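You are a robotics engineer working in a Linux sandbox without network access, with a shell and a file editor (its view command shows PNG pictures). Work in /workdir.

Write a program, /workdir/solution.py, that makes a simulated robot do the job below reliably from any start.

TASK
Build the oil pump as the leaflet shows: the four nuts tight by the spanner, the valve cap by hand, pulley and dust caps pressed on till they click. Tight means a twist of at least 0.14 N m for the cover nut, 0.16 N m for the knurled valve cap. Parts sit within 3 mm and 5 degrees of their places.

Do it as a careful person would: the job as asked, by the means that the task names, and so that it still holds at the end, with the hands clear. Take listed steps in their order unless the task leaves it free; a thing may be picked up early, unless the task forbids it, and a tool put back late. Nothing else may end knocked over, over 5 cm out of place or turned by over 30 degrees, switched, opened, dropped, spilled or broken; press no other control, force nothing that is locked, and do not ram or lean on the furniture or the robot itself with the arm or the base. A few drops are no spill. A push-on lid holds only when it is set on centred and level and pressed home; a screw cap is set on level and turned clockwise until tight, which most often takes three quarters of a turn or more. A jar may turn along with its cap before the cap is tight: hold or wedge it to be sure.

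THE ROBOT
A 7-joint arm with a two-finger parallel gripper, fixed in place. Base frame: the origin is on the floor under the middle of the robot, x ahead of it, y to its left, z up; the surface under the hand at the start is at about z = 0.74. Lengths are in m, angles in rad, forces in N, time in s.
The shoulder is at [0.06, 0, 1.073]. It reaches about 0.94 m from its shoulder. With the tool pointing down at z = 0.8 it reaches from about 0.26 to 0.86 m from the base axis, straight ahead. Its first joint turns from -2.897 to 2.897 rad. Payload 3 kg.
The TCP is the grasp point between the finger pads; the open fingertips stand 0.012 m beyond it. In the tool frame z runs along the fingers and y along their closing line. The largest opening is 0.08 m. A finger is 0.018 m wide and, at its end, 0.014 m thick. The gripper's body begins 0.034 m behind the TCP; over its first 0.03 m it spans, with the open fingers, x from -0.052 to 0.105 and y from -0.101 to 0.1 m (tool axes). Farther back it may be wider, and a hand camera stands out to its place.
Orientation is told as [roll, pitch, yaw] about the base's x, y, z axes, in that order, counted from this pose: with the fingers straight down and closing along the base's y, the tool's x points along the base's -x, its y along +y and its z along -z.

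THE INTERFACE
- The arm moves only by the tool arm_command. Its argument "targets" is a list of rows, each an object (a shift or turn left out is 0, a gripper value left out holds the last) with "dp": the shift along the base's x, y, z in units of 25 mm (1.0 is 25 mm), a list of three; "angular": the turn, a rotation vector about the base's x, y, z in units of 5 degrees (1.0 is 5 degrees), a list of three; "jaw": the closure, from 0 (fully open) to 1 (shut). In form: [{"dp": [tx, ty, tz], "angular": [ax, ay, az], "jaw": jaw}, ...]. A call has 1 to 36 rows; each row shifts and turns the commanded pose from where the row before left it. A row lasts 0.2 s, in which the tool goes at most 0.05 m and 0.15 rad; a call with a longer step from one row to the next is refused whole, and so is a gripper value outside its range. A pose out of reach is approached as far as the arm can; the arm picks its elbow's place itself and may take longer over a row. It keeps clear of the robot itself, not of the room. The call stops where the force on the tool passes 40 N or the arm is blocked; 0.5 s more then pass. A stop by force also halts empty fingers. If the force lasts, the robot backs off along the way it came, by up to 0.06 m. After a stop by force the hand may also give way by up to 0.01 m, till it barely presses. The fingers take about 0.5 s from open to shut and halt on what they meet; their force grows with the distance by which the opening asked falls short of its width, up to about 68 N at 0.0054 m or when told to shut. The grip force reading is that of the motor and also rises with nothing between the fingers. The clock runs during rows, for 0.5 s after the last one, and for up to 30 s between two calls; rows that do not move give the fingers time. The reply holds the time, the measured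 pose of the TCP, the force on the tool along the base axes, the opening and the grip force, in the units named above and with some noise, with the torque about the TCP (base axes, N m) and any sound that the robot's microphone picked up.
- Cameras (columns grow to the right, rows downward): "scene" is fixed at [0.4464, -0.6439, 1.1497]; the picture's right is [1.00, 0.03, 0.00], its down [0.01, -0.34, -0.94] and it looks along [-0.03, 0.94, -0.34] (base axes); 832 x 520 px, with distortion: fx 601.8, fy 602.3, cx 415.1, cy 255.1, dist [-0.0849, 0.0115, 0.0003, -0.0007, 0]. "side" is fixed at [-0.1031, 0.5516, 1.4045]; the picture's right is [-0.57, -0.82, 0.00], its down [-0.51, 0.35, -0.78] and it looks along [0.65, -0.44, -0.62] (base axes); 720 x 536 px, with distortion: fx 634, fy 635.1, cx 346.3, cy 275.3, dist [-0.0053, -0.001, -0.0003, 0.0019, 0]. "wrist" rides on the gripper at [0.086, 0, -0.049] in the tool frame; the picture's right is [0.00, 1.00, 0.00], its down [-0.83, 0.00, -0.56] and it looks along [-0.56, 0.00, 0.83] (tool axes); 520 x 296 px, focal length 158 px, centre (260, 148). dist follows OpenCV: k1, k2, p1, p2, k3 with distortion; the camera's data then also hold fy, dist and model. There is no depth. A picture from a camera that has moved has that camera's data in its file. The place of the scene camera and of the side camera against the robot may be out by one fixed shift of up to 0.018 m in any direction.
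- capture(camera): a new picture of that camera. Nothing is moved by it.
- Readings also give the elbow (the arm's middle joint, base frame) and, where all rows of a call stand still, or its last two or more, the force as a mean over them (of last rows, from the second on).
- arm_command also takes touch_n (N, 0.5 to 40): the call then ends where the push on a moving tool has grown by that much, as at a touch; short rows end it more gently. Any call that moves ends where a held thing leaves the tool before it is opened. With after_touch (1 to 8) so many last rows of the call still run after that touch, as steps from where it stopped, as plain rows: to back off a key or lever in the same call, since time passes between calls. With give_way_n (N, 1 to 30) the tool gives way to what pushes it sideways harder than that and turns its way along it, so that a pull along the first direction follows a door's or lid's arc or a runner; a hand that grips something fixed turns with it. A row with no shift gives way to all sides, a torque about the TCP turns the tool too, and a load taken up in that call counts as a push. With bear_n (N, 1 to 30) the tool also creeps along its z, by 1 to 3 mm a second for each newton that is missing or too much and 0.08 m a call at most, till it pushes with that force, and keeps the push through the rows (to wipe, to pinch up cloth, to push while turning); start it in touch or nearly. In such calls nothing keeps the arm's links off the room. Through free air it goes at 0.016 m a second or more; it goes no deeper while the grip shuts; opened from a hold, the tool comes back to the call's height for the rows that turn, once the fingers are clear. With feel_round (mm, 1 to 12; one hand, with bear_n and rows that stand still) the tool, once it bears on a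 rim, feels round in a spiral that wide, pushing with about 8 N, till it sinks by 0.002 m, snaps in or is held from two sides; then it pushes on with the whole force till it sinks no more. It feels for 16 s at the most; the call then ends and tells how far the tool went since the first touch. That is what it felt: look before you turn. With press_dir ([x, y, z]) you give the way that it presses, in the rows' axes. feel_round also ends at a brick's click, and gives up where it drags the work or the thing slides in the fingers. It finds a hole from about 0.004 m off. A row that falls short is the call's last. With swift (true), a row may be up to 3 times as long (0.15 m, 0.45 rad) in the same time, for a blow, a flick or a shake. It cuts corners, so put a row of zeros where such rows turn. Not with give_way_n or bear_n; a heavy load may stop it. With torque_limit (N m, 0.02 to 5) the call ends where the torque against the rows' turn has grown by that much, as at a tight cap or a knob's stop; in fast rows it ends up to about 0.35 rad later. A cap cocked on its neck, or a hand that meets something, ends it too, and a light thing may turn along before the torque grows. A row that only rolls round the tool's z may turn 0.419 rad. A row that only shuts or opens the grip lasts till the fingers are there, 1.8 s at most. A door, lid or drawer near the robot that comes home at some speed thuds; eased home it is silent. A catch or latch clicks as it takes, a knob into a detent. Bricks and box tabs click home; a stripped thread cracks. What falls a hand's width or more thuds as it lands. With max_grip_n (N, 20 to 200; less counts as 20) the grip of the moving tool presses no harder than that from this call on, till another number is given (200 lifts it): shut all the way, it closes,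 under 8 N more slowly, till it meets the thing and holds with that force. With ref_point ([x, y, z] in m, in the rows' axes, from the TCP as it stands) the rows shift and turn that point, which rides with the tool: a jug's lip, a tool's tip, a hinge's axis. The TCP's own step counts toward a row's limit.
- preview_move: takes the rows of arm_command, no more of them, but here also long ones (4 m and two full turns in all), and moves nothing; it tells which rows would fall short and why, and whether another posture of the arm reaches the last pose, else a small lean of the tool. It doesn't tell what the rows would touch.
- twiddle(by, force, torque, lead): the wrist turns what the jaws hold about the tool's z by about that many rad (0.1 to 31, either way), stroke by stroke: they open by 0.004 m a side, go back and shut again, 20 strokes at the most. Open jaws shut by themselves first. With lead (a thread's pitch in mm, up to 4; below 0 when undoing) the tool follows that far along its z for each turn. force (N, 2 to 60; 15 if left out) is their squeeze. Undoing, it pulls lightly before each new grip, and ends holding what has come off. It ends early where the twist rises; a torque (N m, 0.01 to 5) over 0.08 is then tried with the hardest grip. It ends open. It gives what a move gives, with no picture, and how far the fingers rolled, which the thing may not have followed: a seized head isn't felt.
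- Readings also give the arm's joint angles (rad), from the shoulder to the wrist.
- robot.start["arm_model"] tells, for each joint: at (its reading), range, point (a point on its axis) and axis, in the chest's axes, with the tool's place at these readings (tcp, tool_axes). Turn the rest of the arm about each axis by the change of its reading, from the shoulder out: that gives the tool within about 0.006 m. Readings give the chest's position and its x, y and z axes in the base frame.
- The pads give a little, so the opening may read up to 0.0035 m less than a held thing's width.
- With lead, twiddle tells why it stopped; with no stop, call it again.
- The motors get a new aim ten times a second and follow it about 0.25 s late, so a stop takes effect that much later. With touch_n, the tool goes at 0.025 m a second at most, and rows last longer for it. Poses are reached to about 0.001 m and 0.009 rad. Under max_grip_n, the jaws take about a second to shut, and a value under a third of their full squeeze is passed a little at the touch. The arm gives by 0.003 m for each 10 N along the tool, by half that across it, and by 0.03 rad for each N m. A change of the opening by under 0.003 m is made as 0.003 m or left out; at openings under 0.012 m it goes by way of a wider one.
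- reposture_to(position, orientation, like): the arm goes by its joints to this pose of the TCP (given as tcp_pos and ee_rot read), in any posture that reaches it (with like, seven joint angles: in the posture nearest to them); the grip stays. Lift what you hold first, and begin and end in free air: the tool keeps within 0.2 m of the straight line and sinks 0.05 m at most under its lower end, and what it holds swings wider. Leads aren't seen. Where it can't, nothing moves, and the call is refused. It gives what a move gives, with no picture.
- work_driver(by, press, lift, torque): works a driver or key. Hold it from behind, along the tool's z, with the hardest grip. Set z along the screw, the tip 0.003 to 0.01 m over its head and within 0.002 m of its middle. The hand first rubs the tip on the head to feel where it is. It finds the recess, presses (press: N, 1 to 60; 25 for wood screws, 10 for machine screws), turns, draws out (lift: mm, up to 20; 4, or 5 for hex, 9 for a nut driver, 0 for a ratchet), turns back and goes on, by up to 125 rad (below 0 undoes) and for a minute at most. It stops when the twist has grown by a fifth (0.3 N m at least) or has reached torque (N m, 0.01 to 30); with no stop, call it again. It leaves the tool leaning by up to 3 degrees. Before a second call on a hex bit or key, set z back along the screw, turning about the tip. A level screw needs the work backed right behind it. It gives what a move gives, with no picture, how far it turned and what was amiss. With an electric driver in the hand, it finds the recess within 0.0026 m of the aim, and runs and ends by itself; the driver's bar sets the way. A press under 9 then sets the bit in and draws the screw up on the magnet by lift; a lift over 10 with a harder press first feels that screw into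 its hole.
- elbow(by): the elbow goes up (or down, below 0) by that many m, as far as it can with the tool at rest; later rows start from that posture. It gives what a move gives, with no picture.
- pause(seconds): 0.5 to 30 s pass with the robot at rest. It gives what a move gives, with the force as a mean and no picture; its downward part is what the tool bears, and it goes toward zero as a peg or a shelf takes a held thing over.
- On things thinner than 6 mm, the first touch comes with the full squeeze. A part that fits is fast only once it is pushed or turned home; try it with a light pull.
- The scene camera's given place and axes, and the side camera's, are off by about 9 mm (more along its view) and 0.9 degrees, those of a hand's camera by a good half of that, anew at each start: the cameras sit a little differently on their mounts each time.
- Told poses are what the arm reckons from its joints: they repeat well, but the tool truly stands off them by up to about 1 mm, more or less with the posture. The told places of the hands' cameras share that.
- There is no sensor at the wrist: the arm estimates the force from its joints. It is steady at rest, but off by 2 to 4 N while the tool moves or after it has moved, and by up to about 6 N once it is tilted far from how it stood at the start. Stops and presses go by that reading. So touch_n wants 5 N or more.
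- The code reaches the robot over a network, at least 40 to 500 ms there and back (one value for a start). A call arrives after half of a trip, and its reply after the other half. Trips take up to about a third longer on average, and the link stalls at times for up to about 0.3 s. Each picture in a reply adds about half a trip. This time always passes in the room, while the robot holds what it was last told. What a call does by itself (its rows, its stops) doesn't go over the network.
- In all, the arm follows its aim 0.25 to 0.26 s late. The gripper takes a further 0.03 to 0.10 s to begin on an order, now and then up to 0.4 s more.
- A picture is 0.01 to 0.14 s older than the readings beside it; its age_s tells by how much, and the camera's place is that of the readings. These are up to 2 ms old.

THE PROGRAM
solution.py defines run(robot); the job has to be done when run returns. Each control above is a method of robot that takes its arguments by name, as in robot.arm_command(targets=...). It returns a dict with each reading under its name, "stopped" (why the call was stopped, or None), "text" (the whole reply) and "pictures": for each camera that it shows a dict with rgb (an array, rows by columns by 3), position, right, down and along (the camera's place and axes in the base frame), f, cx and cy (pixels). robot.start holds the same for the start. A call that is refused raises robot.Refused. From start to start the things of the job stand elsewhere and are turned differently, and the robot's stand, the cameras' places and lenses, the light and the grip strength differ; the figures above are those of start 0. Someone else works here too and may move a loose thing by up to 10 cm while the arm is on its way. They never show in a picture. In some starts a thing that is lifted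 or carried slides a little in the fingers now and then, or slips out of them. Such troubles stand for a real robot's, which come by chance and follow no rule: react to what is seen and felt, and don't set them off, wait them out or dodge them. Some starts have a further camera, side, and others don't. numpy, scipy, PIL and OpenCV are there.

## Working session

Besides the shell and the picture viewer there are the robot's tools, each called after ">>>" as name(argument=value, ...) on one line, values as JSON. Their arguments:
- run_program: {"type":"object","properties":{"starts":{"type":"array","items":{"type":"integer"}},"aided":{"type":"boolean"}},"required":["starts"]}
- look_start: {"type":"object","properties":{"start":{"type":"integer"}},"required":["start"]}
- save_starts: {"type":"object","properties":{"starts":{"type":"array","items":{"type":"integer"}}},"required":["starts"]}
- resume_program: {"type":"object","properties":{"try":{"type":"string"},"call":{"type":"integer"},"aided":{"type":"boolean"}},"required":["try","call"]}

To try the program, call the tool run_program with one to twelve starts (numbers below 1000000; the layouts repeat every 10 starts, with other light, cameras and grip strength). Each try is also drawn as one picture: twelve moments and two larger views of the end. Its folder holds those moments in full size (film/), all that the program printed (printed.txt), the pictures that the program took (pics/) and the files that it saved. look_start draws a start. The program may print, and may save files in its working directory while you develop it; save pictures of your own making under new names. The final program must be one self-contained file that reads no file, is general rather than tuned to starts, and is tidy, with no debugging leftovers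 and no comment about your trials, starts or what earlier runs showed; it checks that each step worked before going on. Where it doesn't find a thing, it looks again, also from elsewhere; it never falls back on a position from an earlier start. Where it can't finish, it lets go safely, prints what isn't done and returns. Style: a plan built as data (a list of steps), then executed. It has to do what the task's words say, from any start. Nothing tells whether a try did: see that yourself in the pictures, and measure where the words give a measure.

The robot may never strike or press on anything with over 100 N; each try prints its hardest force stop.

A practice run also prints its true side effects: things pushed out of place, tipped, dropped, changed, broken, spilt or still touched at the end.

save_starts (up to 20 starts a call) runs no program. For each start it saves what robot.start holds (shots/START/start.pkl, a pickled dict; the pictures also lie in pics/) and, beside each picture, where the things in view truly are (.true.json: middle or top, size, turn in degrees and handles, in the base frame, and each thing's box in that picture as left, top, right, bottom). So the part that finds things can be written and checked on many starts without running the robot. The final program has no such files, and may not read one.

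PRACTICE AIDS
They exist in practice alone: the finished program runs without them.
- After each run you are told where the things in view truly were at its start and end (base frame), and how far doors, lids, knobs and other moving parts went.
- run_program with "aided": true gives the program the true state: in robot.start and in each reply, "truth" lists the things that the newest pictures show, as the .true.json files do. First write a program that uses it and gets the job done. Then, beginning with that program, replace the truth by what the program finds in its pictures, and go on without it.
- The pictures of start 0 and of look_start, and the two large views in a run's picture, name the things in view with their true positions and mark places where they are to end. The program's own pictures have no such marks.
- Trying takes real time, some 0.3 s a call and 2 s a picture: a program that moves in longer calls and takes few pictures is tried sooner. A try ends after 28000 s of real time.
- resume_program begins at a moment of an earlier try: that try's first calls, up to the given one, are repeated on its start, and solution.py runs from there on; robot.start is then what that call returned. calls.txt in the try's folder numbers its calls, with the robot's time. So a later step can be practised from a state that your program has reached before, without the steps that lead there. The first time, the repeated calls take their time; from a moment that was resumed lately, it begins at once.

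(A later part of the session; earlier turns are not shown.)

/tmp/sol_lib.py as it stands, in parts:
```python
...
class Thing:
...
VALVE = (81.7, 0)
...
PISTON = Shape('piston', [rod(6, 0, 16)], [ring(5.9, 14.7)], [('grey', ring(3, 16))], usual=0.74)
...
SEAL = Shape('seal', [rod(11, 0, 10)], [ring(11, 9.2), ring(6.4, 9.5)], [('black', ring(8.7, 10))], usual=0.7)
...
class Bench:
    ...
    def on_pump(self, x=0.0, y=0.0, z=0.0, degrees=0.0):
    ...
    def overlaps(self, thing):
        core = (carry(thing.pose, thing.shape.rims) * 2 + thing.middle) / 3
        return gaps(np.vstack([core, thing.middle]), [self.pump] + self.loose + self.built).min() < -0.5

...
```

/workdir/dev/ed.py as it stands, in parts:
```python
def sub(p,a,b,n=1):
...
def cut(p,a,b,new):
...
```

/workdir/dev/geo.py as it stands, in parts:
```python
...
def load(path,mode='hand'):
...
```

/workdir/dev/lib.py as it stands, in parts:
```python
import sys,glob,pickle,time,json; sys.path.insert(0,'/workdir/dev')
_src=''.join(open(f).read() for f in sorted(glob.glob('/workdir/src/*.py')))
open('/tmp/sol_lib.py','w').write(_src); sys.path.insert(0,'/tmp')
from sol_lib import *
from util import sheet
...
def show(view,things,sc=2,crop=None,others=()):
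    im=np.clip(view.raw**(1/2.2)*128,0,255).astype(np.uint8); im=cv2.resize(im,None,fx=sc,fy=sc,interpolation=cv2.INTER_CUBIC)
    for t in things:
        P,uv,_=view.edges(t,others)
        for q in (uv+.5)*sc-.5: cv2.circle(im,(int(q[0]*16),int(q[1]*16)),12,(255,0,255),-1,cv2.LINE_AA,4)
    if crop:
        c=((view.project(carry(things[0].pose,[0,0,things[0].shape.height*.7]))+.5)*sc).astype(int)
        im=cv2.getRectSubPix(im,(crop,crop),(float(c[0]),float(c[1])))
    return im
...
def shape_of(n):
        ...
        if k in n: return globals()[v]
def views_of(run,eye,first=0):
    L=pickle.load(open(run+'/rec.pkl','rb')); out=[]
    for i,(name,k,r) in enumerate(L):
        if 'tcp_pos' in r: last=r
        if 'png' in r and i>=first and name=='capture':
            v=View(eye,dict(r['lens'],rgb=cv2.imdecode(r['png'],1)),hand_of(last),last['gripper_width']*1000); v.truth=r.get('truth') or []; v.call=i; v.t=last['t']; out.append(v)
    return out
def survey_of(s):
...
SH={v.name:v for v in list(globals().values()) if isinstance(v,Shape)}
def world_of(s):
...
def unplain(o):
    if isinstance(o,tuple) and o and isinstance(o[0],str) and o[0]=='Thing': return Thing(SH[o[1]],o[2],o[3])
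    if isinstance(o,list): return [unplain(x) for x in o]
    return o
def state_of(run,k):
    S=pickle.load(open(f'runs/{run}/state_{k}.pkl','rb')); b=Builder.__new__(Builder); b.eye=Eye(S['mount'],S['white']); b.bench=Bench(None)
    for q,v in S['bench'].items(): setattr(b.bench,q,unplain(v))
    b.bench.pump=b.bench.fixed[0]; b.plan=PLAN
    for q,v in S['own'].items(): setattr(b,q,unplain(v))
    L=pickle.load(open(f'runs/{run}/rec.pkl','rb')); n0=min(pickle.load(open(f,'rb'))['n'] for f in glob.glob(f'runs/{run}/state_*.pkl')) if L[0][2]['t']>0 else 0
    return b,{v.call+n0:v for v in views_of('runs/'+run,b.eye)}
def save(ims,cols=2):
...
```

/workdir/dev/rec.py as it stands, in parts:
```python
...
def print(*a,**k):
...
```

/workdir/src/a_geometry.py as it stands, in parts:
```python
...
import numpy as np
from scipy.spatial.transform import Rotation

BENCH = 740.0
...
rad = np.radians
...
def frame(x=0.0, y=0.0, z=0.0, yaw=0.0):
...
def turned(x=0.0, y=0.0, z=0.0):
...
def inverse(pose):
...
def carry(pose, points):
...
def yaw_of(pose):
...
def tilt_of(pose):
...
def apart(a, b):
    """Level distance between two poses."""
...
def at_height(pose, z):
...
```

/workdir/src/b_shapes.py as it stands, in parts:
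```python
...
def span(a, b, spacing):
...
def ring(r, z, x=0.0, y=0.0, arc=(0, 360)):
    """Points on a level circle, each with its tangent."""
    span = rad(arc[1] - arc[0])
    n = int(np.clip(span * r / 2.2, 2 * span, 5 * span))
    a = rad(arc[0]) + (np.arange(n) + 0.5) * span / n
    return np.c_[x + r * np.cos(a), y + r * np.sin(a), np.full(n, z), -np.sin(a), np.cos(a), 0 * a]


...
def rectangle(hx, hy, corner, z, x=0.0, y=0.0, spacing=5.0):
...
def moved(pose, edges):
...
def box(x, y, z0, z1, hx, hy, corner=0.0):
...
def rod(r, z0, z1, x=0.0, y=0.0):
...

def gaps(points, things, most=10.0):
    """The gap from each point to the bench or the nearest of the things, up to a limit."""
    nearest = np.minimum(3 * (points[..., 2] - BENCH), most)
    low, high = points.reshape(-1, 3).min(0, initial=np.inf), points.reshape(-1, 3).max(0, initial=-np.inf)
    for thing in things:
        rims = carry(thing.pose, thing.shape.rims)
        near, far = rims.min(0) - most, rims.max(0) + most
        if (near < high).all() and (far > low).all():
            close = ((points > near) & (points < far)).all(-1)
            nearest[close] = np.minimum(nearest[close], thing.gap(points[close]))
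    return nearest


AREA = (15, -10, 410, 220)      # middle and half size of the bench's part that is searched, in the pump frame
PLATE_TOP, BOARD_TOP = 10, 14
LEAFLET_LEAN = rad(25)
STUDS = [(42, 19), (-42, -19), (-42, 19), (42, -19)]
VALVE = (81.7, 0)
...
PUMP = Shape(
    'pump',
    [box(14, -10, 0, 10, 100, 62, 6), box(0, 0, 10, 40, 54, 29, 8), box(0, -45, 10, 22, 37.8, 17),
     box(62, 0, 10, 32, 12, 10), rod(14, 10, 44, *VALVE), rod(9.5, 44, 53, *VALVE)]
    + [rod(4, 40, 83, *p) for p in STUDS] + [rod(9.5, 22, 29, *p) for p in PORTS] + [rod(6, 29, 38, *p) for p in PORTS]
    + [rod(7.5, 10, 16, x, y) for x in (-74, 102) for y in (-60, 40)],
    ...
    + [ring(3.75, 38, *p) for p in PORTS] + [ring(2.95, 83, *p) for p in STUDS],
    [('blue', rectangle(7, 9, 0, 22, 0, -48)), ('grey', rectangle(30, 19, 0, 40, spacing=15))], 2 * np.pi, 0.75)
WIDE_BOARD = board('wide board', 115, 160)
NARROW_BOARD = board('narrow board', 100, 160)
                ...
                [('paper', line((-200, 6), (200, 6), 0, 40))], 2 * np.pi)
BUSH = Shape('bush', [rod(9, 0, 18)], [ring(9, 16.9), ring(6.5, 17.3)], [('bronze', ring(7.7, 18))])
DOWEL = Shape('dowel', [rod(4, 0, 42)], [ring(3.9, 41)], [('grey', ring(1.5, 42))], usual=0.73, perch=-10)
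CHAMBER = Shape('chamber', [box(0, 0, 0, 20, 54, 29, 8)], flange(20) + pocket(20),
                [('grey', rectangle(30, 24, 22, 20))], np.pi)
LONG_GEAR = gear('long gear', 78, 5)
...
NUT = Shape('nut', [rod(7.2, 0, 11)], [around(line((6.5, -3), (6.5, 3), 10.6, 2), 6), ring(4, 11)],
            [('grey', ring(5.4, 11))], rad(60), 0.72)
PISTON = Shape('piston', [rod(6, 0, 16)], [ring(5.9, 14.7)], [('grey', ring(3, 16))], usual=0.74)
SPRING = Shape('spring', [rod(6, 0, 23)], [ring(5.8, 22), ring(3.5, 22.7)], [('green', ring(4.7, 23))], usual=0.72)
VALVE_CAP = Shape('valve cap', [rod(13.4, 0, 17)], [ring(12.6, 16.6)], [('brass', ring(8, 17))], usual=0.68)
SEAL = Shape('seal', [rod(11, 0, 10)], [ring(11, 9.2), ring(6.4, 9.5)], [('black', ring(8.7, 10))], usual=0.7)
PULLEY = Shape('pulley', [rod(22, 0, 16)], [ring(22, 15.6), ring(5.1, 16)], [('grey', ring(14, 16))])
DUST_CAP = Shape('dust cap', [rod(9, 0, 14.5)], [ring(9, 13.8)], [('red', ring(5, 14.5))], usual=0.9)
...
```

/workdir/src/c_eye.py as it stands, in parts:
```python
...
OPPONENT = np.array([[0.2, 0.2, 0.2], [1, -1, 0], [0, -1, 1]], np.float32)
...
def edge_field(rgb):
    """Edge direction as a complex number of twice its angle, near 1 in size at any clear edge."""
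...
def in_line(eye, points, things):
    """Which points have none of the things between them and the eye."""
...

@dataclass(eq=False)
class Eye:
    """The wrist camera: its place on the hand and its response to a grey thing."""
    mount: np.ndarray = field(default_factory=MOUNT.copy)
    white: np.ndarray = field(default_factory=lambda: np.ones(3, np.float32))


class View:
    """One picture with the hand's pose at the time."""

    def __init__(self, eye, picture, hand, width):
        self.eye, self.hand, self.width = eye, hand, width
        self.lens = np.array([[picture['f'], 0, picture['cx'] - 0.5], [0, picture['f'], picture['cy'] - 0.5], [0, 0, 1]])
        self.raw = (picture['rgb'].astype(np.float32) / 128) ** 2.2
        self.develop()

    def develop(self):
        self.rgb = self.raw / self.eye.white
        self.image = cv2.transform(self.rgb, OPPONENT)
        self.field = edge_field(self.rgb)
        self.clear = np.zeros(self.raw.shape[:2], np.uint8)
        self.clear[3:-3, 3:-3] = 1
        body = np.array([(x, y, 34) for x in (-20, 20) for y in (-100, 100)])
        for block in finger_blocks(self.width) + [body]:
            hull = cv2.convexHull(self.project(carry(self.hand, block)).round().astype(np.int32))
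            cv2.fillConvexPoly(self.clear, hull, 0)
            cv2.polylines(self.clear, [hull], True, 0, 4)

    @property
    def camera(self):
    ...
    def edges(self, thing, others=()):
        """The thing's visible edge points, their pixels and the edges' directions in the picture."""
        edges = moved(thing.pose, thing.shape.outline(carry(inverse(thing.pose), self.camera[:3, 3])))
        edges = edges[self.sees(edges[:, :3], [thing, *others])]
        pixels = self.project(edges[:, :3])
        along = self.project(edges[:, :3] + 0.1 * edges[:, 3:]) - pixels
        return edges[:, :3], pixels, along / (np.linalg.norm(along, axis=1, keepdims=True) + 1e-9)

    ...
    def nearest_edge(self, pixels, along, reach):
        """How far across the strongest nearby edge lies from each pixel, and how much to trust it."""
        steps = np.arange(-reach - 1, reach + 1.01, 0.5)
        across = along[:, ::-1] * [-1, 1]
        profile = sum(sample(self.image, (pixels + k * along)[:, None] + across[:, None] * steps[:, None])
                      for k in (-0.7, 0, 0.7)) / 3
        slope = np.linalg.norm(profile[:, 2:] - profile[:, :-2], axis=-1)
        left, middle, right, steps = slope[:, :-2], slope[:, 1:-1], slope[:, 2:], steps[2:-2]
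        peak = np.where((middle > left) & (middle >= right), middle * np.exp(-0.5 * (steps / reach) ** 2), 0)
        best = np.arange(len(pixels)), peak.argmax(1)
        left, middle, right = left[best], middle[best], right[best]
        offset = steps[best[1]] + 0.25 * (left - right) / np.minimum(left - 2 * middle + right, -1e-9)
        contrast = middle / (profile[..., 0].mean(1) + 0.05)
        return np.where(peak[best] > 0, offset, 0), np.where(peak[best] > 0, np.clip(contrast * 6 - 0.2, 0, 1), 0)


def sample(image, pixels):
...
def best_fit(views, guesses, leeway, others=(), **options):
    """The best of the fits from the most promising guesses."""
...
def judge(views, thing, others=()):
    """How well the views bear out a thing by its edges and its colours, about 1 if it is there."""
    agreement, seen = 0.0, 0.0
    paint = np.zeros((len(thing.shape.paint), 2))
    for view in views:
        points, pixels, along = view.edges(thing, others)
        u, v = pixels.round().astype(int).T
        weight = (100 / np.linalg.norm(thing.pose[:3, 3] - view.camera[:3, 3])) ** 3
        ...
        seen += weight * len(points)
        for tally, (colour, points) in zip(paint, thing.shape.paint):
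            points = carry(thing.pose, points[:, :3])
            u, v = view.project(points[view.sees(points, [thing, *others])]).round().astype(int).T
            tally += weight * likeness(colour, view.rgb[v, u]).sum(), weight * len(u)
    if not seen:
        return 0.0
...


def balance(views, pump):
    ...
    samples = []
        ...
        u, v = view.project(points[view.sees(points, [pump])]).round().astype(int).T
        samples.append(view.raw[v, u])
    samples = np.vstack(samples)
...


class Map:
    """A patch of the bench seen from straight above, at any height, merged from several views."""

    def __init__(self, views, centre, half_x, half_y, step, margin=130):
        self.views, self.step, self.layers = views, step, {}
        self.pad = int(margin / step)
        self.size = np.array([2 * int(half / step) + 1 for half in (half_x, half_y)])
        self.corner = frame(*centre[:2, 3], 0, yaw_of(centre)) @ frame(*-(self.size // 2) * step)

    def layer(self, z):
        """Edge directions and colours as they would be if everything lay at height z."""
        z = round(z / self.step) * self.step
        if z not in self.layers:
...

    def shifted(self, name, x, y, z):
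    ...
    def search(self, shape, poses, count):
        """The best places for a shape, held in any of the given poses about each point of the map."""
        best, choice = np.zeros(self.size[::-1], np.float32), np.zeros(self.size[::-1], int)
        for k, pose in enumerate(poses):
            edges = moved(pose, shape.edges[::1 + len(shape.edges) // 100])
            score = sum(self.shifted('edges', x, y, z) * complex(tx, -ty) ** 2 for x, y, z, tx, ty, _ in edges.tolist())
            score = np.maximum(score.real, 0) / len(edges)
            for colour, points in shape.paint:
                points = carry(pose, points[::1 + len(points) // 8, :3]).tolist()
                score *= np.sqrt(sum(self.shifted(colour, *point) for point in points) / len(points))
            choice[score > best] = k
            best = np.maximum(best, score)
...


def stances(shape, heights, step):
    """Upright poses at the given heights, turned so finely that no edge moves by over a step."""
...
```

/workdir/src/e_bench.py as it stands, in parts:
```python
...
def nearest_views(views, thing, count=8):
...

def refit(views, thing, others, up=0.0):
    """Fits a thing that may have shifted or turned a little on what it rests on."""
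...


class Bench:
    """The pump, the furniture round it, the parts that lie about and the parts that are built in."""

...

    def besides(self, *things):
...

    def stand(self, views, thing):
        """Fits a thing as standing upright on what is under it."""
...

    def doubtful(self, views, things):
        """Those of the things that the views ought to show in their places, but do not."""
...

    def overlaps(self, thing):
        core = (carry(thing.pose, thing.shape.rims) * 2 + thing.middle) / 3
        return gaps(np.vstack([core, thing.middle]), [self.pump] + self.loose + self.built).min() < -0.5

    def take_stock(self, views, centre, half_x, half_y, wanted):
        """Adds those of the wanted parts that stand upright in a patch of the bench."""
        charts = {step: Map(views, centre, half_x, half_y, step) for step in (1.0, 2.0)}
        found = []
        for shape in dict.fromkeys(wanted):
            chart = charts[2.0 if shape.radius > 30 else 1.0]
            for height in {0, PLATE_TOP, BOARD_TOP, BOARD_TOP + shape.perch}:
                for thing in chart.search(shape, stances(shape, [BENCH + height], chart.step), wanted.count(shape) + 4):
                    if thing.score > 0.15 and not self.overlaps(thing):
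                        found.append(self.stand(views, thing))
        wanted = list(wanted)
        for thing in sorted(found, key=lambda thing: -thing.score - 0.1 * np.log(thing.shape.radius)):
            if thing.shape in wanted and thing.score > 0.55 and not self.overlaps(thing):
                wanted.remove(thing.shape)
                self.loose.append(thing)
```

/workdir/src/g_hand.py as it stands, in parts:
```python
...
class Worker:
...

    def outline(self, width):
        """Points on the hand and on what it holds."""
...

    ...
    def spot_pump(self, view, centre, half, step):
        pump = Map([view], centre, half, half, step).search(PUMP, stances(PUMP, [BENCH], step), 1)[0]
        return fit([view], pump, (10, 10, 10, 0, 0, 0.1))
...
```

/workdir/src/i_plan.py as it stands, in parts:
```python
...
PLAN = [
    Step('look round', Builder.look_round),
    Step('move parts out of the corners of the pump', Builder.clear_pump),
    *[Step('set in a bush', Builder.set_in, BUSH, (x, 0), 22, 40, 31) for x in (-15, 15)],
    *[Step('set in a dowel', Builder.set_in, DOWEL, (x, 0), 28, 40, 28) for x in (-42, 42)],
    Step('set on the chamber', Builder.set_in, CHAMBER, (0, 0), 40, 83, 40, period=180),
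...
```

```bash
cd /workdir && cat > dev/t21.py <<'E'
from lib import *
b,V=state_of('044_start36',21)
ks=[k for k in V if 996<k<1003]; print(ks)
t=Thing(PISTON,b.bench.on_pump(*VALVE,20))
save([show(V[k],[t],8,500) for k in ks]+[show(V[k],[],1) for k in ks])
for k in ks: print(judge([V[k]],t,[]))
E
python3 dev/t21.py
```

```text
[1000, 1002]
1.1663958104826075
0.0
```

View /workdir/v/a.png

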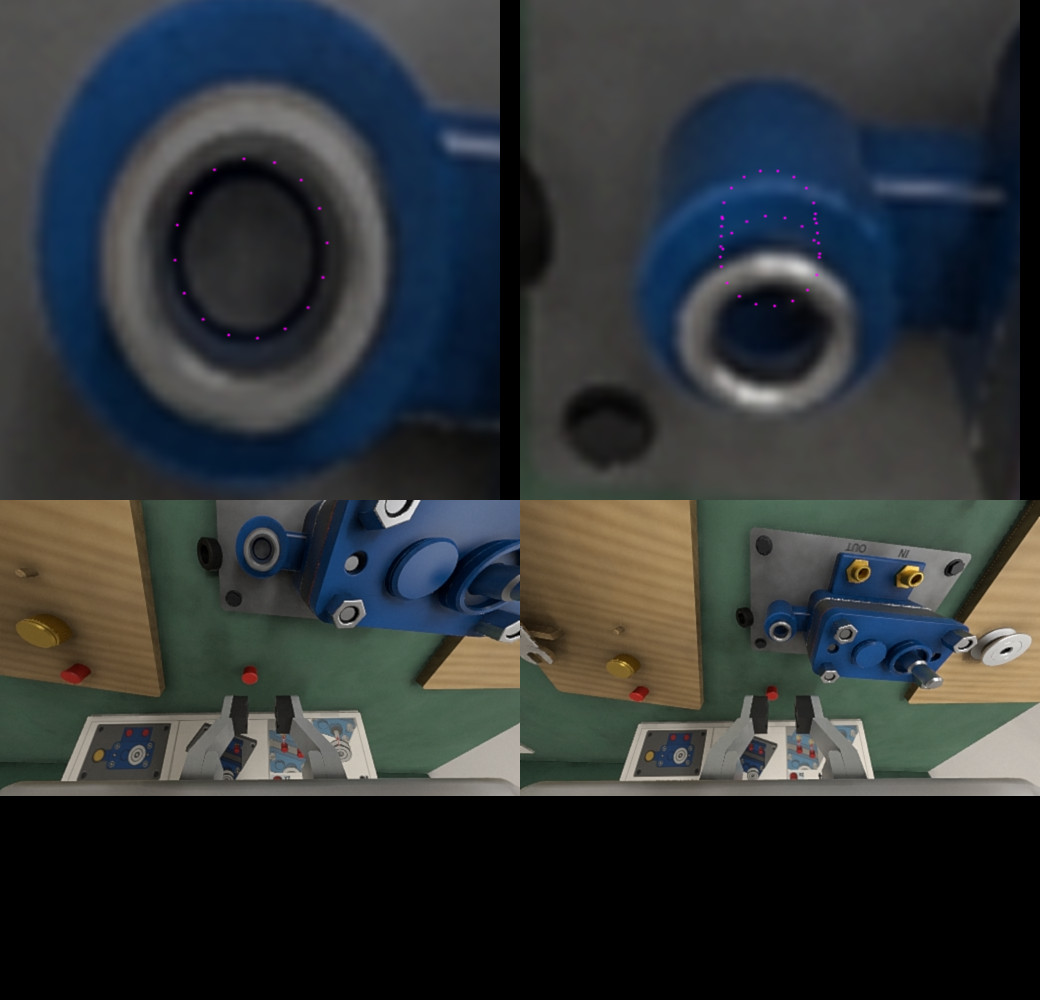

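```bash
cd /workdir && grep -l -i "slip\|left the\|leaves" runs/*/dbg.txt; for f in runs/03[2-9]*/dbg.txt runs/04*/dbg.txt; do grep -B3 -A4 -i "no longer\|left the\|slipped" $f | cut -c1-220 | sed "s|^|${f:5:11} |" | head -24; done | head -90
```

```text
runs/035_start30/dbg.txt
runs/043_start31/dbg.txt
035_start30 [470 t708] found (290.5,-24.1,14.3|6.1) 1.25 true-seen [0.6, 0.4, -0.5] dyaw -1.1 tilt 0
035_start30 [470 t708] grasp (290.5,-24.1,28.7|156.1) -> (-42.0,19.0,95.6|165.0)
035_start30 [479 t721] took (290.4,-24.2,14.3|5.5) 1.21 true-seen [0.7, 0.3, -0.5] dyaw -0.5 tilt 0 hand (290.0,-24.2,44.1|155.5|0.2,0.1) hold (-0.2,0.0,-14.7|-150.0) w12.3
035_start30 [480 t723]    stop: stopped in row 7: the held thing left the tool thud  z133.9 [0.2, 0.5, 1.3] w0.0
035_start30 [480 t723] PRINT run down a nut: the arm was stopped on its way: stopped in row 7: the held thing left the tool; the commanded pose is now the measured one
035_start30 [480 t723] end real 203
043_start31 [213 t289] found (-290.6,-17.1,26.0|176.8) 1.01 true-seen [0.2, -0.9, 0.0] dyaw 0.3 tilt 0
043_start31 [213 t289] grasp (-290.6,-17.1,36.6|176.8|-0.0,-12.0) -> (0.0,0.0,72.6|180.0|-0.0,-12.0)
043_start31 [220 t298] took (-290.4,-17.2,26.0|176.8) 0.95 true-seen [0.4, -0.9, 0.0] dyaw 0.2 tilt 0 hand (-290.5,-17.3,52.6|176.7|0.2,-12.1) hold (-2.1,0.0,-10.8|0.0|0.0,12.0) w57.5
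043_start31 [221 t301]    stop: stopped in row 13: the held thing left the tool   z128.6 [1.4, -2.3, -2.3] w46.6
043_start31 [221 t301] PRINT lay on the gasket: the arm was stopped on its way: stopped in row 13: the held thing left the tool; the commanded pose is now the measured one
043_start31 [234 t314] searched (0.5,0.1,158.8|-179.8|-0.1,-11.8) missing ['gasket']
043_start31 [282 t359] searched (15.0,-10.0,0.0|0.0) missing ['gasket']
043_start31 [282 t359] dbg find TypeError("'NoneType' object is not subscriptable")
043_start31 [282 t359] PRINT lay on the gasket: no gasket is to be seen
```

```bash
cd /workdir && cat dev/t16.py dev/ed.py dev/t18.py; cp -r src /tmp/src_044; mkdir -p dev/old && cp -r src dev/old/src_044
```

```text
from lib import *
ALL=[SPANNER,CHAMBER,GASKET,COVER,PULLEY,LONG_GEAR,SHORT_GEAR,VALVE_CAP,DUST_CAP,DUST_CAP,BUSH,BUSH,SEAL,SPRING,NUT,NUT,NUT,NUT,PISTON,DOWEL,DOWEL]
for s in map(int,sys.argv[1:]):
    pump,eye,C,V,T=survey_of(s); t0=time.time()
    pump.pose=frame(*pump.pose[:2,3],BENCH,yaw_of(pump.pose)); balance(C[-7:],pump); W=V+C[-7:]
    for v in V: v.develop()
    N=C[-7:]+nearest_views(V,pump,4)
    fit(N,pump,(5,5,0,0,0,.05),reaches=(4,3,2,1.5,1.5),mount_leeway=(6,6,6,.02,.02,.02))
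    for v in W: v.develop()
    B=Bench(pump); B.find_furniture(V); F=B.take_stock(W,B.on_pump(15,-10),410,220,ALL)
    txt=''
    for sh in dict.fromkeys(ALL):
        a=[t.score for t in B.loose if t.shape is sh]; b=[t.score for t in F if t.shape is sh and t not in B.loose and not B.overlaps(t)]
        txt+=f' {sh.name[:5]} {min(a,default=0):.2f}/{max(b,default=0):.2f}'
    bad=[t['name'] for t in T if not any(f.shape is shape_of(t['name']) and np.linalg.norm(f.pose[:2,3]-np.array(t['centre'][:2])*1000)<3 for f in B.loose)]
    E=np.array([min((f.middle[:2]-np.array(t['centre'][:2])*1000 for f in B.loose),key=np.linalg.norm) for t in T if t['name'] not in bad]); txt+=f' sd {E.std(0)} {E.mean(0)}'
    print(s,fmt(pump.pose),f'{pump.score:.2f} {time.time()-t0:.0f}s',len(B.loose),txt,bad)
    pickle.dump(([(t.shape.name,t.pose) for t in B.fixed+B.loose],eye.mount,eye.white),open(f'/tmp/world{s}.pkl','wb'))
def sub(p,a,b,n=1):
    p='/workdir/src/'+p; s=open(p).read(); assert a in s,(p,a); open(p,'w').write(s.replace(a,b,n))
def cut(p,a,b,new):
    p='/workdir/src/'+p; s=open(p).read(); i=s.index(a); j=s.index(b,i) if b else len(s); open(p,'w').write(s[:i]+new+s[j:])
from lib import *
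for s in range(10,20):
    b=world_of(s); B=b.bench; txt=''; t0=time.time(); I=inverse(B.pump.pose)
    def free(t):
        global txt
        txt+=f' FREE {t.shape.name}{fmt(I@t.pose)}'
        try: g=rough_grasp(B,t); txt+=f' {fmt(I@t.pose@g)} t{np.degrees(tilt_of(g)):.0f} x{inverse(g)[0,3]:.0f} r{B.room([t.pose@g],hand_points(GRIPS[t.shape].opening),t)[0]:.1f}'
        except Trouble: txt+=' NO'
        t.pose=B.free_spots(t)[0]; txt+=f'->{fmt(I@t.pose)};'
    for t in b.hemmed_in(): free(t)
    txt+=' | '
    for st in PLAN:
        if not st.seat: continue
        T=[t for t in B.loose if t.shape is st.shape]
        if not T: continue
        t=min(T,key=lambda t:apart(t.pose,B.pump.pose)); P=I@t.pose
        c=sound_grasp(B,t,st,b.goal_of(st))
        if not c: free(t); c=sound_grasp(B,t,st,b.goal_of(st))
        g,goal=c; pts=hand_points(GRIPS[t.shape].opening)
        r=B.room([t.pose@g,goal@g],pts,t); tl=np.degrees(tilt_of(g))
        if r.min()<2.5 or (tl>15 and t.shape is not DUST_CAP): txt+=f' {t.shape.name}({P[0,3]:.0f},{P[1,3]:.0f}) t{tl:.0f} r{r.round(1)};'
        B.loose.remove(t); t.pose=B.on_pump(*st.place,st.seat); B.built.append(t)
    print(s,f'{time.time()-t0:.0f}s',txt)
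```

```bash
cd /workdir && cat > /tmp/e1.py <<'E'
import sys; sys.path.insert(0,'/workdir/dev')
from ed import *
sub('a_geometry.py','from scipy.spatial.transform import Rotation\n','from scipy.ndimage import maximum_filter1d\nfrom scipy.spatial.transform import Rotation\n')
# ---- shapes
sub('b_shapes.py','''    span = rad(arc[1] - arc[0])
    n = int(np.clip(span * r / 2.2, 2 * span, 5 * span))
    a = rad(arc[0]) + (np.arange(n) + 0.5) * span / n
''','''    angle = rad(arc[1] - arc[0])
    n = int(np.clip(angle * r / 2.2, 2 * angle, 5 * angle))
    a = rad(arc[0]) + (np.arange(n) + 0.5) * angle / n
''')
cut('b_shapes.py','@dataclass(eq=False)\nclass Shape','    def outline','''def box_gap(points, x, y, z0, z1, hx, hy, corner):
    """How far points are from a box, below zero inside. Heights are surer, so they count threefold."""
    dx, dy = abs(points[..., 0] - x) - (hx - corner), abs(points[..., 1] - y) - (hy - corner)
    level = np.hypot(np.maximum(dx, 0), np.maximum(dy, 0)) + np.minimum(np.maximum(dx, dy), 0) - corner
    return np.maximum(level, 3 * np.maximum(z0 - points[..., 2], points[..., 2] - z1))


@dataclass(eq=False)
class Shape:
    """A kind of thing, standing upright on its origin."""
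    name: str
    solids: list                # upright boxes with rounded corners
    edges: list                 # edges that show in a picture
    paint: list                 # (colour, points that have it)
    period: float = 0.0         # the turn after which it looks the same; 0 if it is round
    usual: float = 0.85         # how well its edges and colours match in a plain view
    perch: float = 0.0          # its height over a board where it has a hole or rests there
    holes: list = ()
    even: bool = False          # whether it is the same upside down

    def __post_init__(self):
        self.edges = np.vstack(self.edges)
        x, y, _, top, hx, hy, corner = np.array(self.solids, float).T
        self.height = top.max()
        self.radius = (np.hypot(abs(x) + hx - corner, abs(y) + hy - corner) + corner).max()
        self.flat = self.radius > 30
        self.rims = np.vstack([(ring(r, z, x, y) if r == hx else rectangle(hx, hy, 0, z, x, y))[:, :3]
                               for x, y, z0, z1, hx, hy, r in self.solids for z in (z0, z1)])
        self.flank = np.vstack([ring(hx - 1.5, z) for _, _, z0, z1, hx, _, _ in self.solids
                                for z in span(z0 + 3, z1 - 3, 12)])

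    def resting(self, turn):
        """Its pose when so turned, with its middle over the origin and its lowest point at height 0."""
        pose = turn @ frame(z=-self.height / 2)
        return frame(z=-carry(pose, self.rims)[:, 2].min()) @ pose

''')
cut('b_shapes.py','@dataclass(eq=False)\nclass Thing','def gaps(','''@dataclass(eq=False)
class Thing:
    shape: Shape
    pose: np.ndarray
    score: float = 0.0
    askew: bool = False         # whether it is anything but upright at a known height

    @property
    def middle(self):
        return carry(self.pose, [0, 0, self.shape.height / 2])

    @property
    def top(self):
        return carry(self.pose, self.shape.rims)[:, 2].max()

    def edges(self, eye):
        return moved(self.pose, self.shape.outline(carry(inverse(self.pose), eye)))

    def paint(self):
        flank = [self.shape.flank] if tilt_of(self.pose) > 0.6 and not self.shape.flat else []
        return [(colour, carry(self.pose, np.vstack([points] + flank)[:, :3])) for colour, points in self.shape.paint]

    def gap(self, points):
        points = carry(inverse(self.pose), points).astype(np.float32)
        nearest = np.min([box_gap(points, *solid) for solid in self.shape.solids], 0)
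        return np.max([nearest] + [-box_gap(points, *hole) for hole in self.shape.holes], 0)


''')
sub('b_shapes.py',"2 * np.pi, 0.75)\nWIDE","2 * np.pi, 0.75,\n    holes=[rod(6.7, 20, 99, *VALVE), rod(9.2, 22, 99, -15), rod(9.2, 22, 99, 15)])\nWIDE")
sub('b_shapes.py',"[('bronze', ring(7.7, 18))])","[('bronze', ring(7.7, 18))], even=True)")
sub('b_shapes.py',"usual=0.73, perch=-10)","usual=0.73, perch=-10, even=True)")
sub('b_shapes.py',"[('grey', rectangle(30, 24, 22, 20))], np.pi)","[('grey', rectangle(30, 24, 22, 20))], np.pi, holes=[box(0, 0, -9, 99, 32, 12, 12)])")
sub('b_shapes.py',"rad(60), 0.72)","rad(60), 0.72, even=True)")
sub('b_shapes.py',"usual=0.74)","usual=0.74, even=True)")
sub('b_shapes.py',"[('green', ring(4.7, 23))], usual=0.72)","[('green', ring(4.7, 23))],\n               usual=0.72, even=True)")
sub('b_shapes.py',"[('black', ring(8.7, 10))], usual=0.7)","[('black', ring(8.7, 10))],\n             usual=0.7, even=True)")
# ---- eye
sub('c_eye.py',"edges = moved(thing.pose, thing.shape.outline(carry(inverse(thing.pose), self.camera[:3, 3])))","edges = thing.edges(self.camera[:3, 3])")
sub('c_eye.py',"""zip(paint, thing.shape.paint):
            points = carry(thing.pose, points[:, :3])
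""","""zip(paint, thing.paint()):
""")
cut('c_eye.py','class Map:','    def layer','''class Map:
    """A patch of the bench seen from straight above, at any height, merged from several views."""

    def __init__(self, views, centre, half_x, half_y, step, margin=130):
        self.views, self.step, self.layers = views, step, {}
        self.pad = int(margin / step)
        self.size = np.array([2 * int(half / step) + 1 for half in (half_x, half_y)])
        self.corner = frame(*centre[:2, 3], 0, yaw_of(centre)) @ frame(*-(self.size // 2) * step)

''')
sub('c_eye.py',"z = round(z / self.step) * self.step","z = 2 * round(z / 2)")
cut('c_eye.py',"        for k, pose in enumerate(poses):\n            edges = moved","            choice[score","""        for k, pose in enumerate(poses):
            edges, paint = from_above(Thing(shape, pose))
            score = sum(self.shifted('edges', x, y, z) * complex(tx, -ty) ** 2 for x, y, z, tx, ty, _ in edges.tolist())
            score = np.maximum(score.real, 0) / len(edges)
            for colour, points in paint:
                score *= np.sqrt(sum(self.shifted(colour, *point) for point in points.tolist()) / len(points))
""")
cut('c_eye.py','def stances',None,'''def thinned(points, most):
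    return points[::1 + len(points) // most]


def from_above(thing):
    """Some of the edge points and painted points of a thing that show from straight above."""
    eye = thing.middle + [0, 0, 1000]
    edges, paint = thing.edges(eye), thing.paint()
    if tilt_of(thing.pose) > 0.6:
        edges = edges[in_line(eye, edges[:, :3], [thing])]
        paint = [(colour, points[in_line(eye, points, [thing])]) for colour, points in paint]
    return (thinned(edges, 40 if tilt_of(thing.pose) > 0.01 else 100),
            [(colour, thinned(points, 9)) for colour, points in paint])


def stances(shape, height, step, tilts=(0,)):
    """Poses at a height with the given tilts, turned so finely that no edge moves by much over a step."""
    def turns(period, radius):
        return np.linspace(0, period, int(np.ceil(period * min(radius, 70) / (2 * step))) or 1, endpoint=False)

    found = []
    for tilt in rad(tilts):
        if shape.flat or not tilt:
            found += [frame(yaw=way) @ turned(y=tilt) @ frame(yaw=spin - way)
                      for way in turns(2 * np.pi, 20 * tilt) for spin in turns(shape.period, shape.radius)]
        else:
            found += [frame(yaw=way) @ turned(y=tilt)
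                      for way in turns(2 * np.pi, max(shape.radius, shape.height / 2) * np.sin(tilt))]
    return [frame(z=height) @ shape.resting(turn) for turn in found]


''')
sub('g_hand.py',"stances(PUMP, [BENCH], step)","stances(PUMP, BENCH, step)")
# ---- bench
cut('e_bench.py','def refit','class Bench','''def leeway(thing, up=0.0):
    """How far a thing may have shifted and turned on what it rests on."""
    return (2, 2, 2, 0.15, 0.15, 0.15) if thing.askew else (2, 2, up, 0, 0, 0.1 if thing.shape.period else 0)


def refit(views, thing, others, up=0.0):
    """Fits a thing anew, also as turned by a tooth or a corner, and sets it upright if it barely leans."""
    spins = np.arange(4) * thing.shape.period / 4 if 0 < thing.shape.period < 2 else [0]
    guesses = [Thing(thing.shape, thing.pose @ frame(yaw=spin)) for spin in spins]
    seen = best_fit(views, guesses, leeway(thing, up), others)
    thing.pose, thing.score = seen.pose, seen.score
    if tilt_of(thing.pose) * max(thing.shape.radius, thing.shape.height / 2) < 1.2:
        thing.pose = frame(*thing.middle - [0, 0, thing.shape.height / 2], yaw_of(thing.pose))
    return thing


''')
cut('e_bench.py','    def stand(','    def doubtful','''    def stand(self, thing):
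        """Sets an upright thing at the height of what is under it, if it is near that height."""
        floor = self.floor(thing.pose)
        heights = [floor, floor + thing.shape.perch] if floor == BENCH + BOARD_TOP else [floor]
        height = min(heights, key=lambda z: abs(z - thing.pose[2, 3]))
        thing.askew = tilt_of(thing.pose) > 0.001 or abs(height - thing.pose[2, 3]) > 4.5
        if not thing.askew:
            thing.pose = at_height(thing.pose, height)

''')
cut('e_bench.py','    def overlaps',None,'''    def overlaps(self, thing):
        core = (carry(thing.pose, thing.shape.rims) * 2 + thing.middle) / 3
        return gaps(np.vstack([core, thing.middle]), self.fixed + self.loose + self.built).min() < -0.5

    def guesses(self, views, patch, heights, shapes, askew):
        """Likely poses of the shapes in a patch, upright or else lying or leaning anyhow."""
        charts, found = {step: Map(views, *patch, step, 55 * step) for step in (1, 2, 3)}, []
        for shape in shapes:
            searches = [(2 if shape.flat else 1, [0])]
            if askew and shape.flat:
                searches += [(3, [10, 22, 36])]
            elif askew:
                step = 2 if shape.height > 45 else 1
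                searches += [(step, [25, 50]), (step, [70, 90] if shape.even else [70, 90, 105])]
            for height in {*heights, BOARD_TOP + shape.perch}:
                for step, tilts in searches:
                    found += charts[step].search(shape, stances(shape, BENCH + height, step, tilts), 6)
        return found

    def take_stock(self, views, centre, half_x, half_y, wanted):
        """Adds those of the wanted parts that are in a part of the bench, the plainly upright ones first."""
        wanted = list(wanted)
        x, y = half_x / np.ceil(half_x / 135), half_y / np.ceil(half_y / 135)
        patches = [((centre @ frame(a, b), x, y), (0, PLATE_TOP, BOARD_TOP))
                   for a in np.arange(x - half_x, half_x, 2 * x) for b in np.arange(y - half_y, half_y, 2 * y)]
        for askew, least in ((False, 0.75), (True, 0.5)):
            if askew and apart(centre, self.pump.pose) < half_x + 100:
                patches.append(((self.on_pump(15, -10), 95, 60), PUMP_LEVELS))
            shapes, found = list(dict.fromkeys(wanted)), []
            guesses = [thing for patch in patches for thing in self.guesses(views, *patch, shapes, askew)]
            for thing in sorted(guesses, key=lambda thing: -thing.score):
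                if thing.score > 0.1 and sum(other.shape is thing.shape for other in found) < 12 + 4 * wanted.count(thing.shape):
                    self.stand(thing)
                    if (askew or not thing.askew) and not self.overlaps(thing):
                        found.append(refit(nearest_views(views, thing, 6), thing, self.besides()))
            for thing in sorted(found, key=lambda thing: 0.1 * thing.askew - thing.score - 0.1 * np.log(thing.shape.radius)):
                if thing.shape in wanted and thing.score > least and not self.overlaps(thing):
                    wanted.remove(thing.shape)
                    self.stand(thing)
                    self.loose.append(thing)


''')
sub('b_shapes.py',"PLATE_TOP, BOARD_TOP = 10, 14\n","PLATE_TOP, BOARD_TOP = 10, 14\nPUMP_LEVELS = (22, 40, 61, 74, 83)\n")
E
python3 /tmp/e1.py && cat > dev/t22.py <<'E'
from lib import *
import resource
cv2.setNumThreads(1)
ALL=[s.shape for s in PLAN if s.shape]
for s in map(int,sys.argv[1:]):
    pump,eye,C,V,T=survey_of(s)
    b=world_of(s); eye.mount=b.eye.mount; eye.white=b.eye.white; W=V+C[-7:]
    for v in W: v.develop()
    B=b.bench; B.loose=[]; t0=time.time()
    B.take_stock(W,B.on_pump(15,-10),410,220,ALL)
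    txt=' '.join(f'{t.shape.name[:5]} {t.score:.2f}{"A%d"%np.degrees(tilt_of(t.pose)) if t.askew else ""}' for t in B.loose if t.score<.9 or t.askew)
    bad=[(t['name'],t['tilt']) for t in T if not any(f.shape is shape_of(t['name']) and np.linalg.norm(f.middle-np.array(t['centre'])*1000)<3 for f in B.loose)]
    print(s,f'{time.time()-t0:.0f}s',len(B.loose),txt,bad,resource.getrusage(0).ru_maxrss//1000,flush=True)
E
(python3 dev/t22.py 10 11 12 13 14 & python3 dev/t22.py 15 16 17 18 19; wait)
```

```text
10 81s 21 sprin 0.88 nut 0.86 dowel 0.68A89 dowel 0.65A90 [('dowel pin', 0), ('dowel pin', 0)] 427
11 83s 19 short 0.78 pisto 0.88 [('dowel pin', 0), ('dowel pin', 0)] 578
12 80s 19 long  0.86 short 0.81 nut 0.75 [('dowel pin', 0), ('dowel pin', 0)] 578
13 66s 19 bush 0.85 sprin 0.79 [('dowel pin', 0), ('dowel pin', 0)] 578
14 100s 18 seal 0.84 sprin 0.89 [('dowel pin', 0), ('dowel pin', 0), ('short-shaft gear', 0)] 578Traceback (most recent call last):
  File "/workdir/dev/t22.py", line 1, in <module>
    from lib import *
  File "/workdir/dev/lib.py", line 6, in <module>
    np.set_printoptions(precision=2,suppress=True,linewidth=200)
    ^^
NameError: name 'np' is not defined
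```

```bash
cd /workdir && cat > /tmp/e2.py <<'E'
import sys; sys.path.insert(0,'/workdir/dev')
from ed import *
sub('e_bench.py',"thing.middle]), self.fixed + self.loose + self.built)","thing.middle]), [self.pump] + self.loose + self.built)")
sub('c_eye.py',"""        self.raw = (picture['rgb'].astype(np.float32) / 128) ** 2.2
        self.develop()

    def develop(self):
        self.rgb = self.raw / self.eye.white
        self.image = cv2.transform(self.rgb, OPPONENT)
        self.field = edge_field(self.rgb)
        self.clear = np.zeros(self.raw.shape[:2], np.uint8)
""","""        self.picture = picture['rgb']
        self.develop()

    def develop(self):
        self.rgb = (self.picture.astype(np.float32) / 128) ** 2.2 / self.eye.white
        self.field = edge_field(self.rgb)
        self.clear = np.zeros(self.rgb.shape[:2], np.uint8)
""")
sub('c_eye.py',"""sum(sample(self.image, (pixels + k * along)[:, None] + across[:, None] * steps[:, None])
                      for k in (-0.7, 0, 0.7)) / 3""","""sum(sample(self.rgb, (pixels + k * along)[:, None] + across[:, None] * steps[:, None])
                      for k in (-0.7, 0, 0.7)) @ OPPONENT.T / 3""")
sub('c_eye.py',"samples.append(view.raw[v, u])","samples.append(view.rgb[v, u] * view.eye.white)")
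E
python3 /tmp/e2.py
python3 - <<'E'
s=open('/workdir/dev/lib.py').read()
s=s.replace("open('/tmp/sol_lib.py','w').write(_src); sys.path.insert(0,'/tmp')\nfrom sol_lib import *","import os,types; _p=f'/tmp/sol_lib{os.getpid()%4}.py'; open(_p,'w').write(_src); exec(compile(_src,_p,'exec')); cv2.setNumThreads(1)")
s=s.replace("im=np.clip(view.raw**(1/2.2)*128,0,255).astype(np.uint8);","im=view.picture.copy();")
s=s.replace("def views_of(run,eye,first=0):\n    L=pickle.load(open(run+'/rec.pkl','rb')); out=[]","""def log_of(run):
    f=open(run+'/rec.pkl','rb'); L=[]
    try:
        while 1: L.append(pickle.load(f))
    except Exception: pass
    return L[0] if isinstance(L[0],list) else L
def views_of(run,eye,first=0,last_call=10**9):
    L=log_of(run)[:last_call+1]; out=[]""")
s=s.replace("def state_of(run,k):","def state_of(run,k,first=0,last=10**9):").replace("L=pickle.load(open(f'runs/{run}/rec.pkl','rb'));","L=log_of('runs/'+run);").replace("views_of('runs/'+run,b.eye)","views_of('runs/'+run,b.eye,first-n0,last-n0)")
s=s.replace("return Thing(SH[o[1]],o[2],o[3])","return Thing(SH[o[1]],*o[2:])")
open('/workdir/dev/lib.py','w').write(s)
E
(python3 dev/t22.py 10 11 12 13 14 & python3 dev/t22.py 15 16 17 18 19; wait)
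```

```text
10 45s 21 sprin 0.88 nut 0.86 [] 309
15 47s 21  [] 312
11 47s 21 short 0.78 pisto 0.88 [] 360
16 67s 20  [('shaft seal', 45)] 362
12 44s 21 long  0.86 short 0.81 nut 0.75 [] 363
17 46s 21 short 0.82 bush 0.84 [] 363
13 41s 21 bush 0.85 sprin 0.79 [] 363
18 49s 21  [] 366
14 48s 21 seal 0.84 short 0.79 sprin 0.89 [] 363
19 42s 21 valve 0.89 [] 366
```

```bash
cd /workdir && python3 -m cProfile -s tottime dev/t22.py 11 | head -24 | cut -c1-150; cat > dev/t23.py <<'E'
from lib import *
s=16
pump,eye,C,V,T=survey_of(s)
b=world_of(s); eye.mount=b.eye.mount; eye.white=b.eye.white; W=V+C[-7:]
for v in W: v.develop()
B=b.bench; t=[t for t in T if 'seal' in t['name']][0]; print(t); c=np.array(t['centre'])*1000
G=B.guesses(W,(frame(*c,yaw_of(B.pump.pose)),100,100),(0,10,14),[SEAL],True)
G.sort(key=lambda t:-t.score)
for g in G[:10]:
    s0=g.score; B.stand(g); o=B.overlaps(g); d0=g.middle-c; t0=np.degrees(tilt_of(g.pose)); N=nearest_views(W,g,6); refit(N,g,B.besides())
    print(f'{s0:.2f}',d0,round(t0),o,'->',f'{g.score:.2f}',g.middle-c,np.degrees(tilt_of(g.pose)).round(),B.overlaps(g))
g=min(G[:10],key=lambda g:np.linalg.norm(g.middle-c))
save([show(v,[g],8,300,B.besides()) for v in nearest_views(W,g,6)],3)
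E
python3 dev/t23.py
```

```text
11 50s 21 short 0.78 pisto 0.88 [] 320
         17499589 function calls (17483945 primitive calls) in 50.394 seconds

   Ordered by: internal time

   ncalls  tottime  percall  cumtime  percall filename:lineno(function)
   701401    9.426    0.000    9.426    0.000 {method 'reduce' of 'numpy.ufunc' objects}
    15638    4.872    0.000    4.872    0.000 {warpPerspective}
   623248    3.905    0.000   14.803    0.000 sol_lib2.py:546(<genexpr>)
   680064    2.824    0.000   11.540    0.000 sol_lib2.py:505(layer)
    22403    2.810    0.000   16.811    0.001 sol_lib2.py:196(gaps)
   118164    2.732    0.000    2.888    0.000 sol_lib2.py:120(box_gap)
    26393    2.095    0.000   20.848    0.001 {built-in method builtins.sum}
   306127    1.884    0.000    1.944    0.000 sol_lib2.py:43(carry)
     7885    1.754    0.000    3.376    0.000 sol_lib2.py:315(edge_field)
   105528    1.465    0.000    2.073    0.000 _index_tricks_impl.py:344(__getitem__)
    21648    1.080    0.000   18.180    0.001 sol_lib2.py:333(in_line)
    20625    0.890    0.000    0.890    0.000 {remap}
   680064    0.784    0.000   13.411    0.000 sol_lib2.py:534(shifted)
    15770    0.784    0.000    0.784    0.000 {Sobel}
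     6875    0.598    0.000    2.401    0.000 sol_lib2.py:396(nearest_edge)
    24004    0.590    0.000    2.904    0.000 sol_lib2.py:156(outline)
     6940    0.575    0.000    1.056    0.000 sol_lib2.py:308(likeness)
   144054    0.526    0.000    0.868    0.000 sol_lib2.py:36(inverse)
{'name': 'shaft seal', 'centre': [0.474, 0.436, 0.751], 'size': [0.022, 0.022, 0.01], 'yaw': -117.0, 'tilt': 45, 'foot_top_z': [0.737, 0.764]}
0.27 [-62.21 -38.2   -6.  ] 0 True -> 0.37 [-61.49 -38.12  -6.75] 10.0 True
0.25 [-1.41 -0.   -6.  ] 0 True -> 0.49 [-0.49  0.02 -6.  ] 0.0 False
0.25 [-1.41  1.41 -1.84] 25 True -> 0.59 [-2.07  1.33 -2.51] 22.0 True
0.21 [-111.02   28.96    8.  ] 0 True -> 0.27 [-110.96   29.48    8.89] 14.0 True
0.20 [-60.8  -38.2   -1.84] 25 True -> 0.34 [-60.36 -38.95  -3.34] 25.0 True
0.19 [11.3  36.77 -6.  ] 0 True -> 0.36 [10.   35.56 -3.86] 13.0 True
0.18 [-111.73   28.25   12.16] 25 True -> 0.32 [-111.82   27.35    9.01] 32.0 True
0.16 [ -8.52 120.21  -1.84] 25 True -> 0.28 [ -9.   121.27  -1.87] 30.0 True
0.16 [-108.9    28.25    8.16] 25 True -> 0.18 [-109.64   30.29    6.03] 31.0 True
0.16 [ 9.89 35.36 -1.84] 25 True -> 0.37 [10.48 35.3  -2.93] 18.0 True
```

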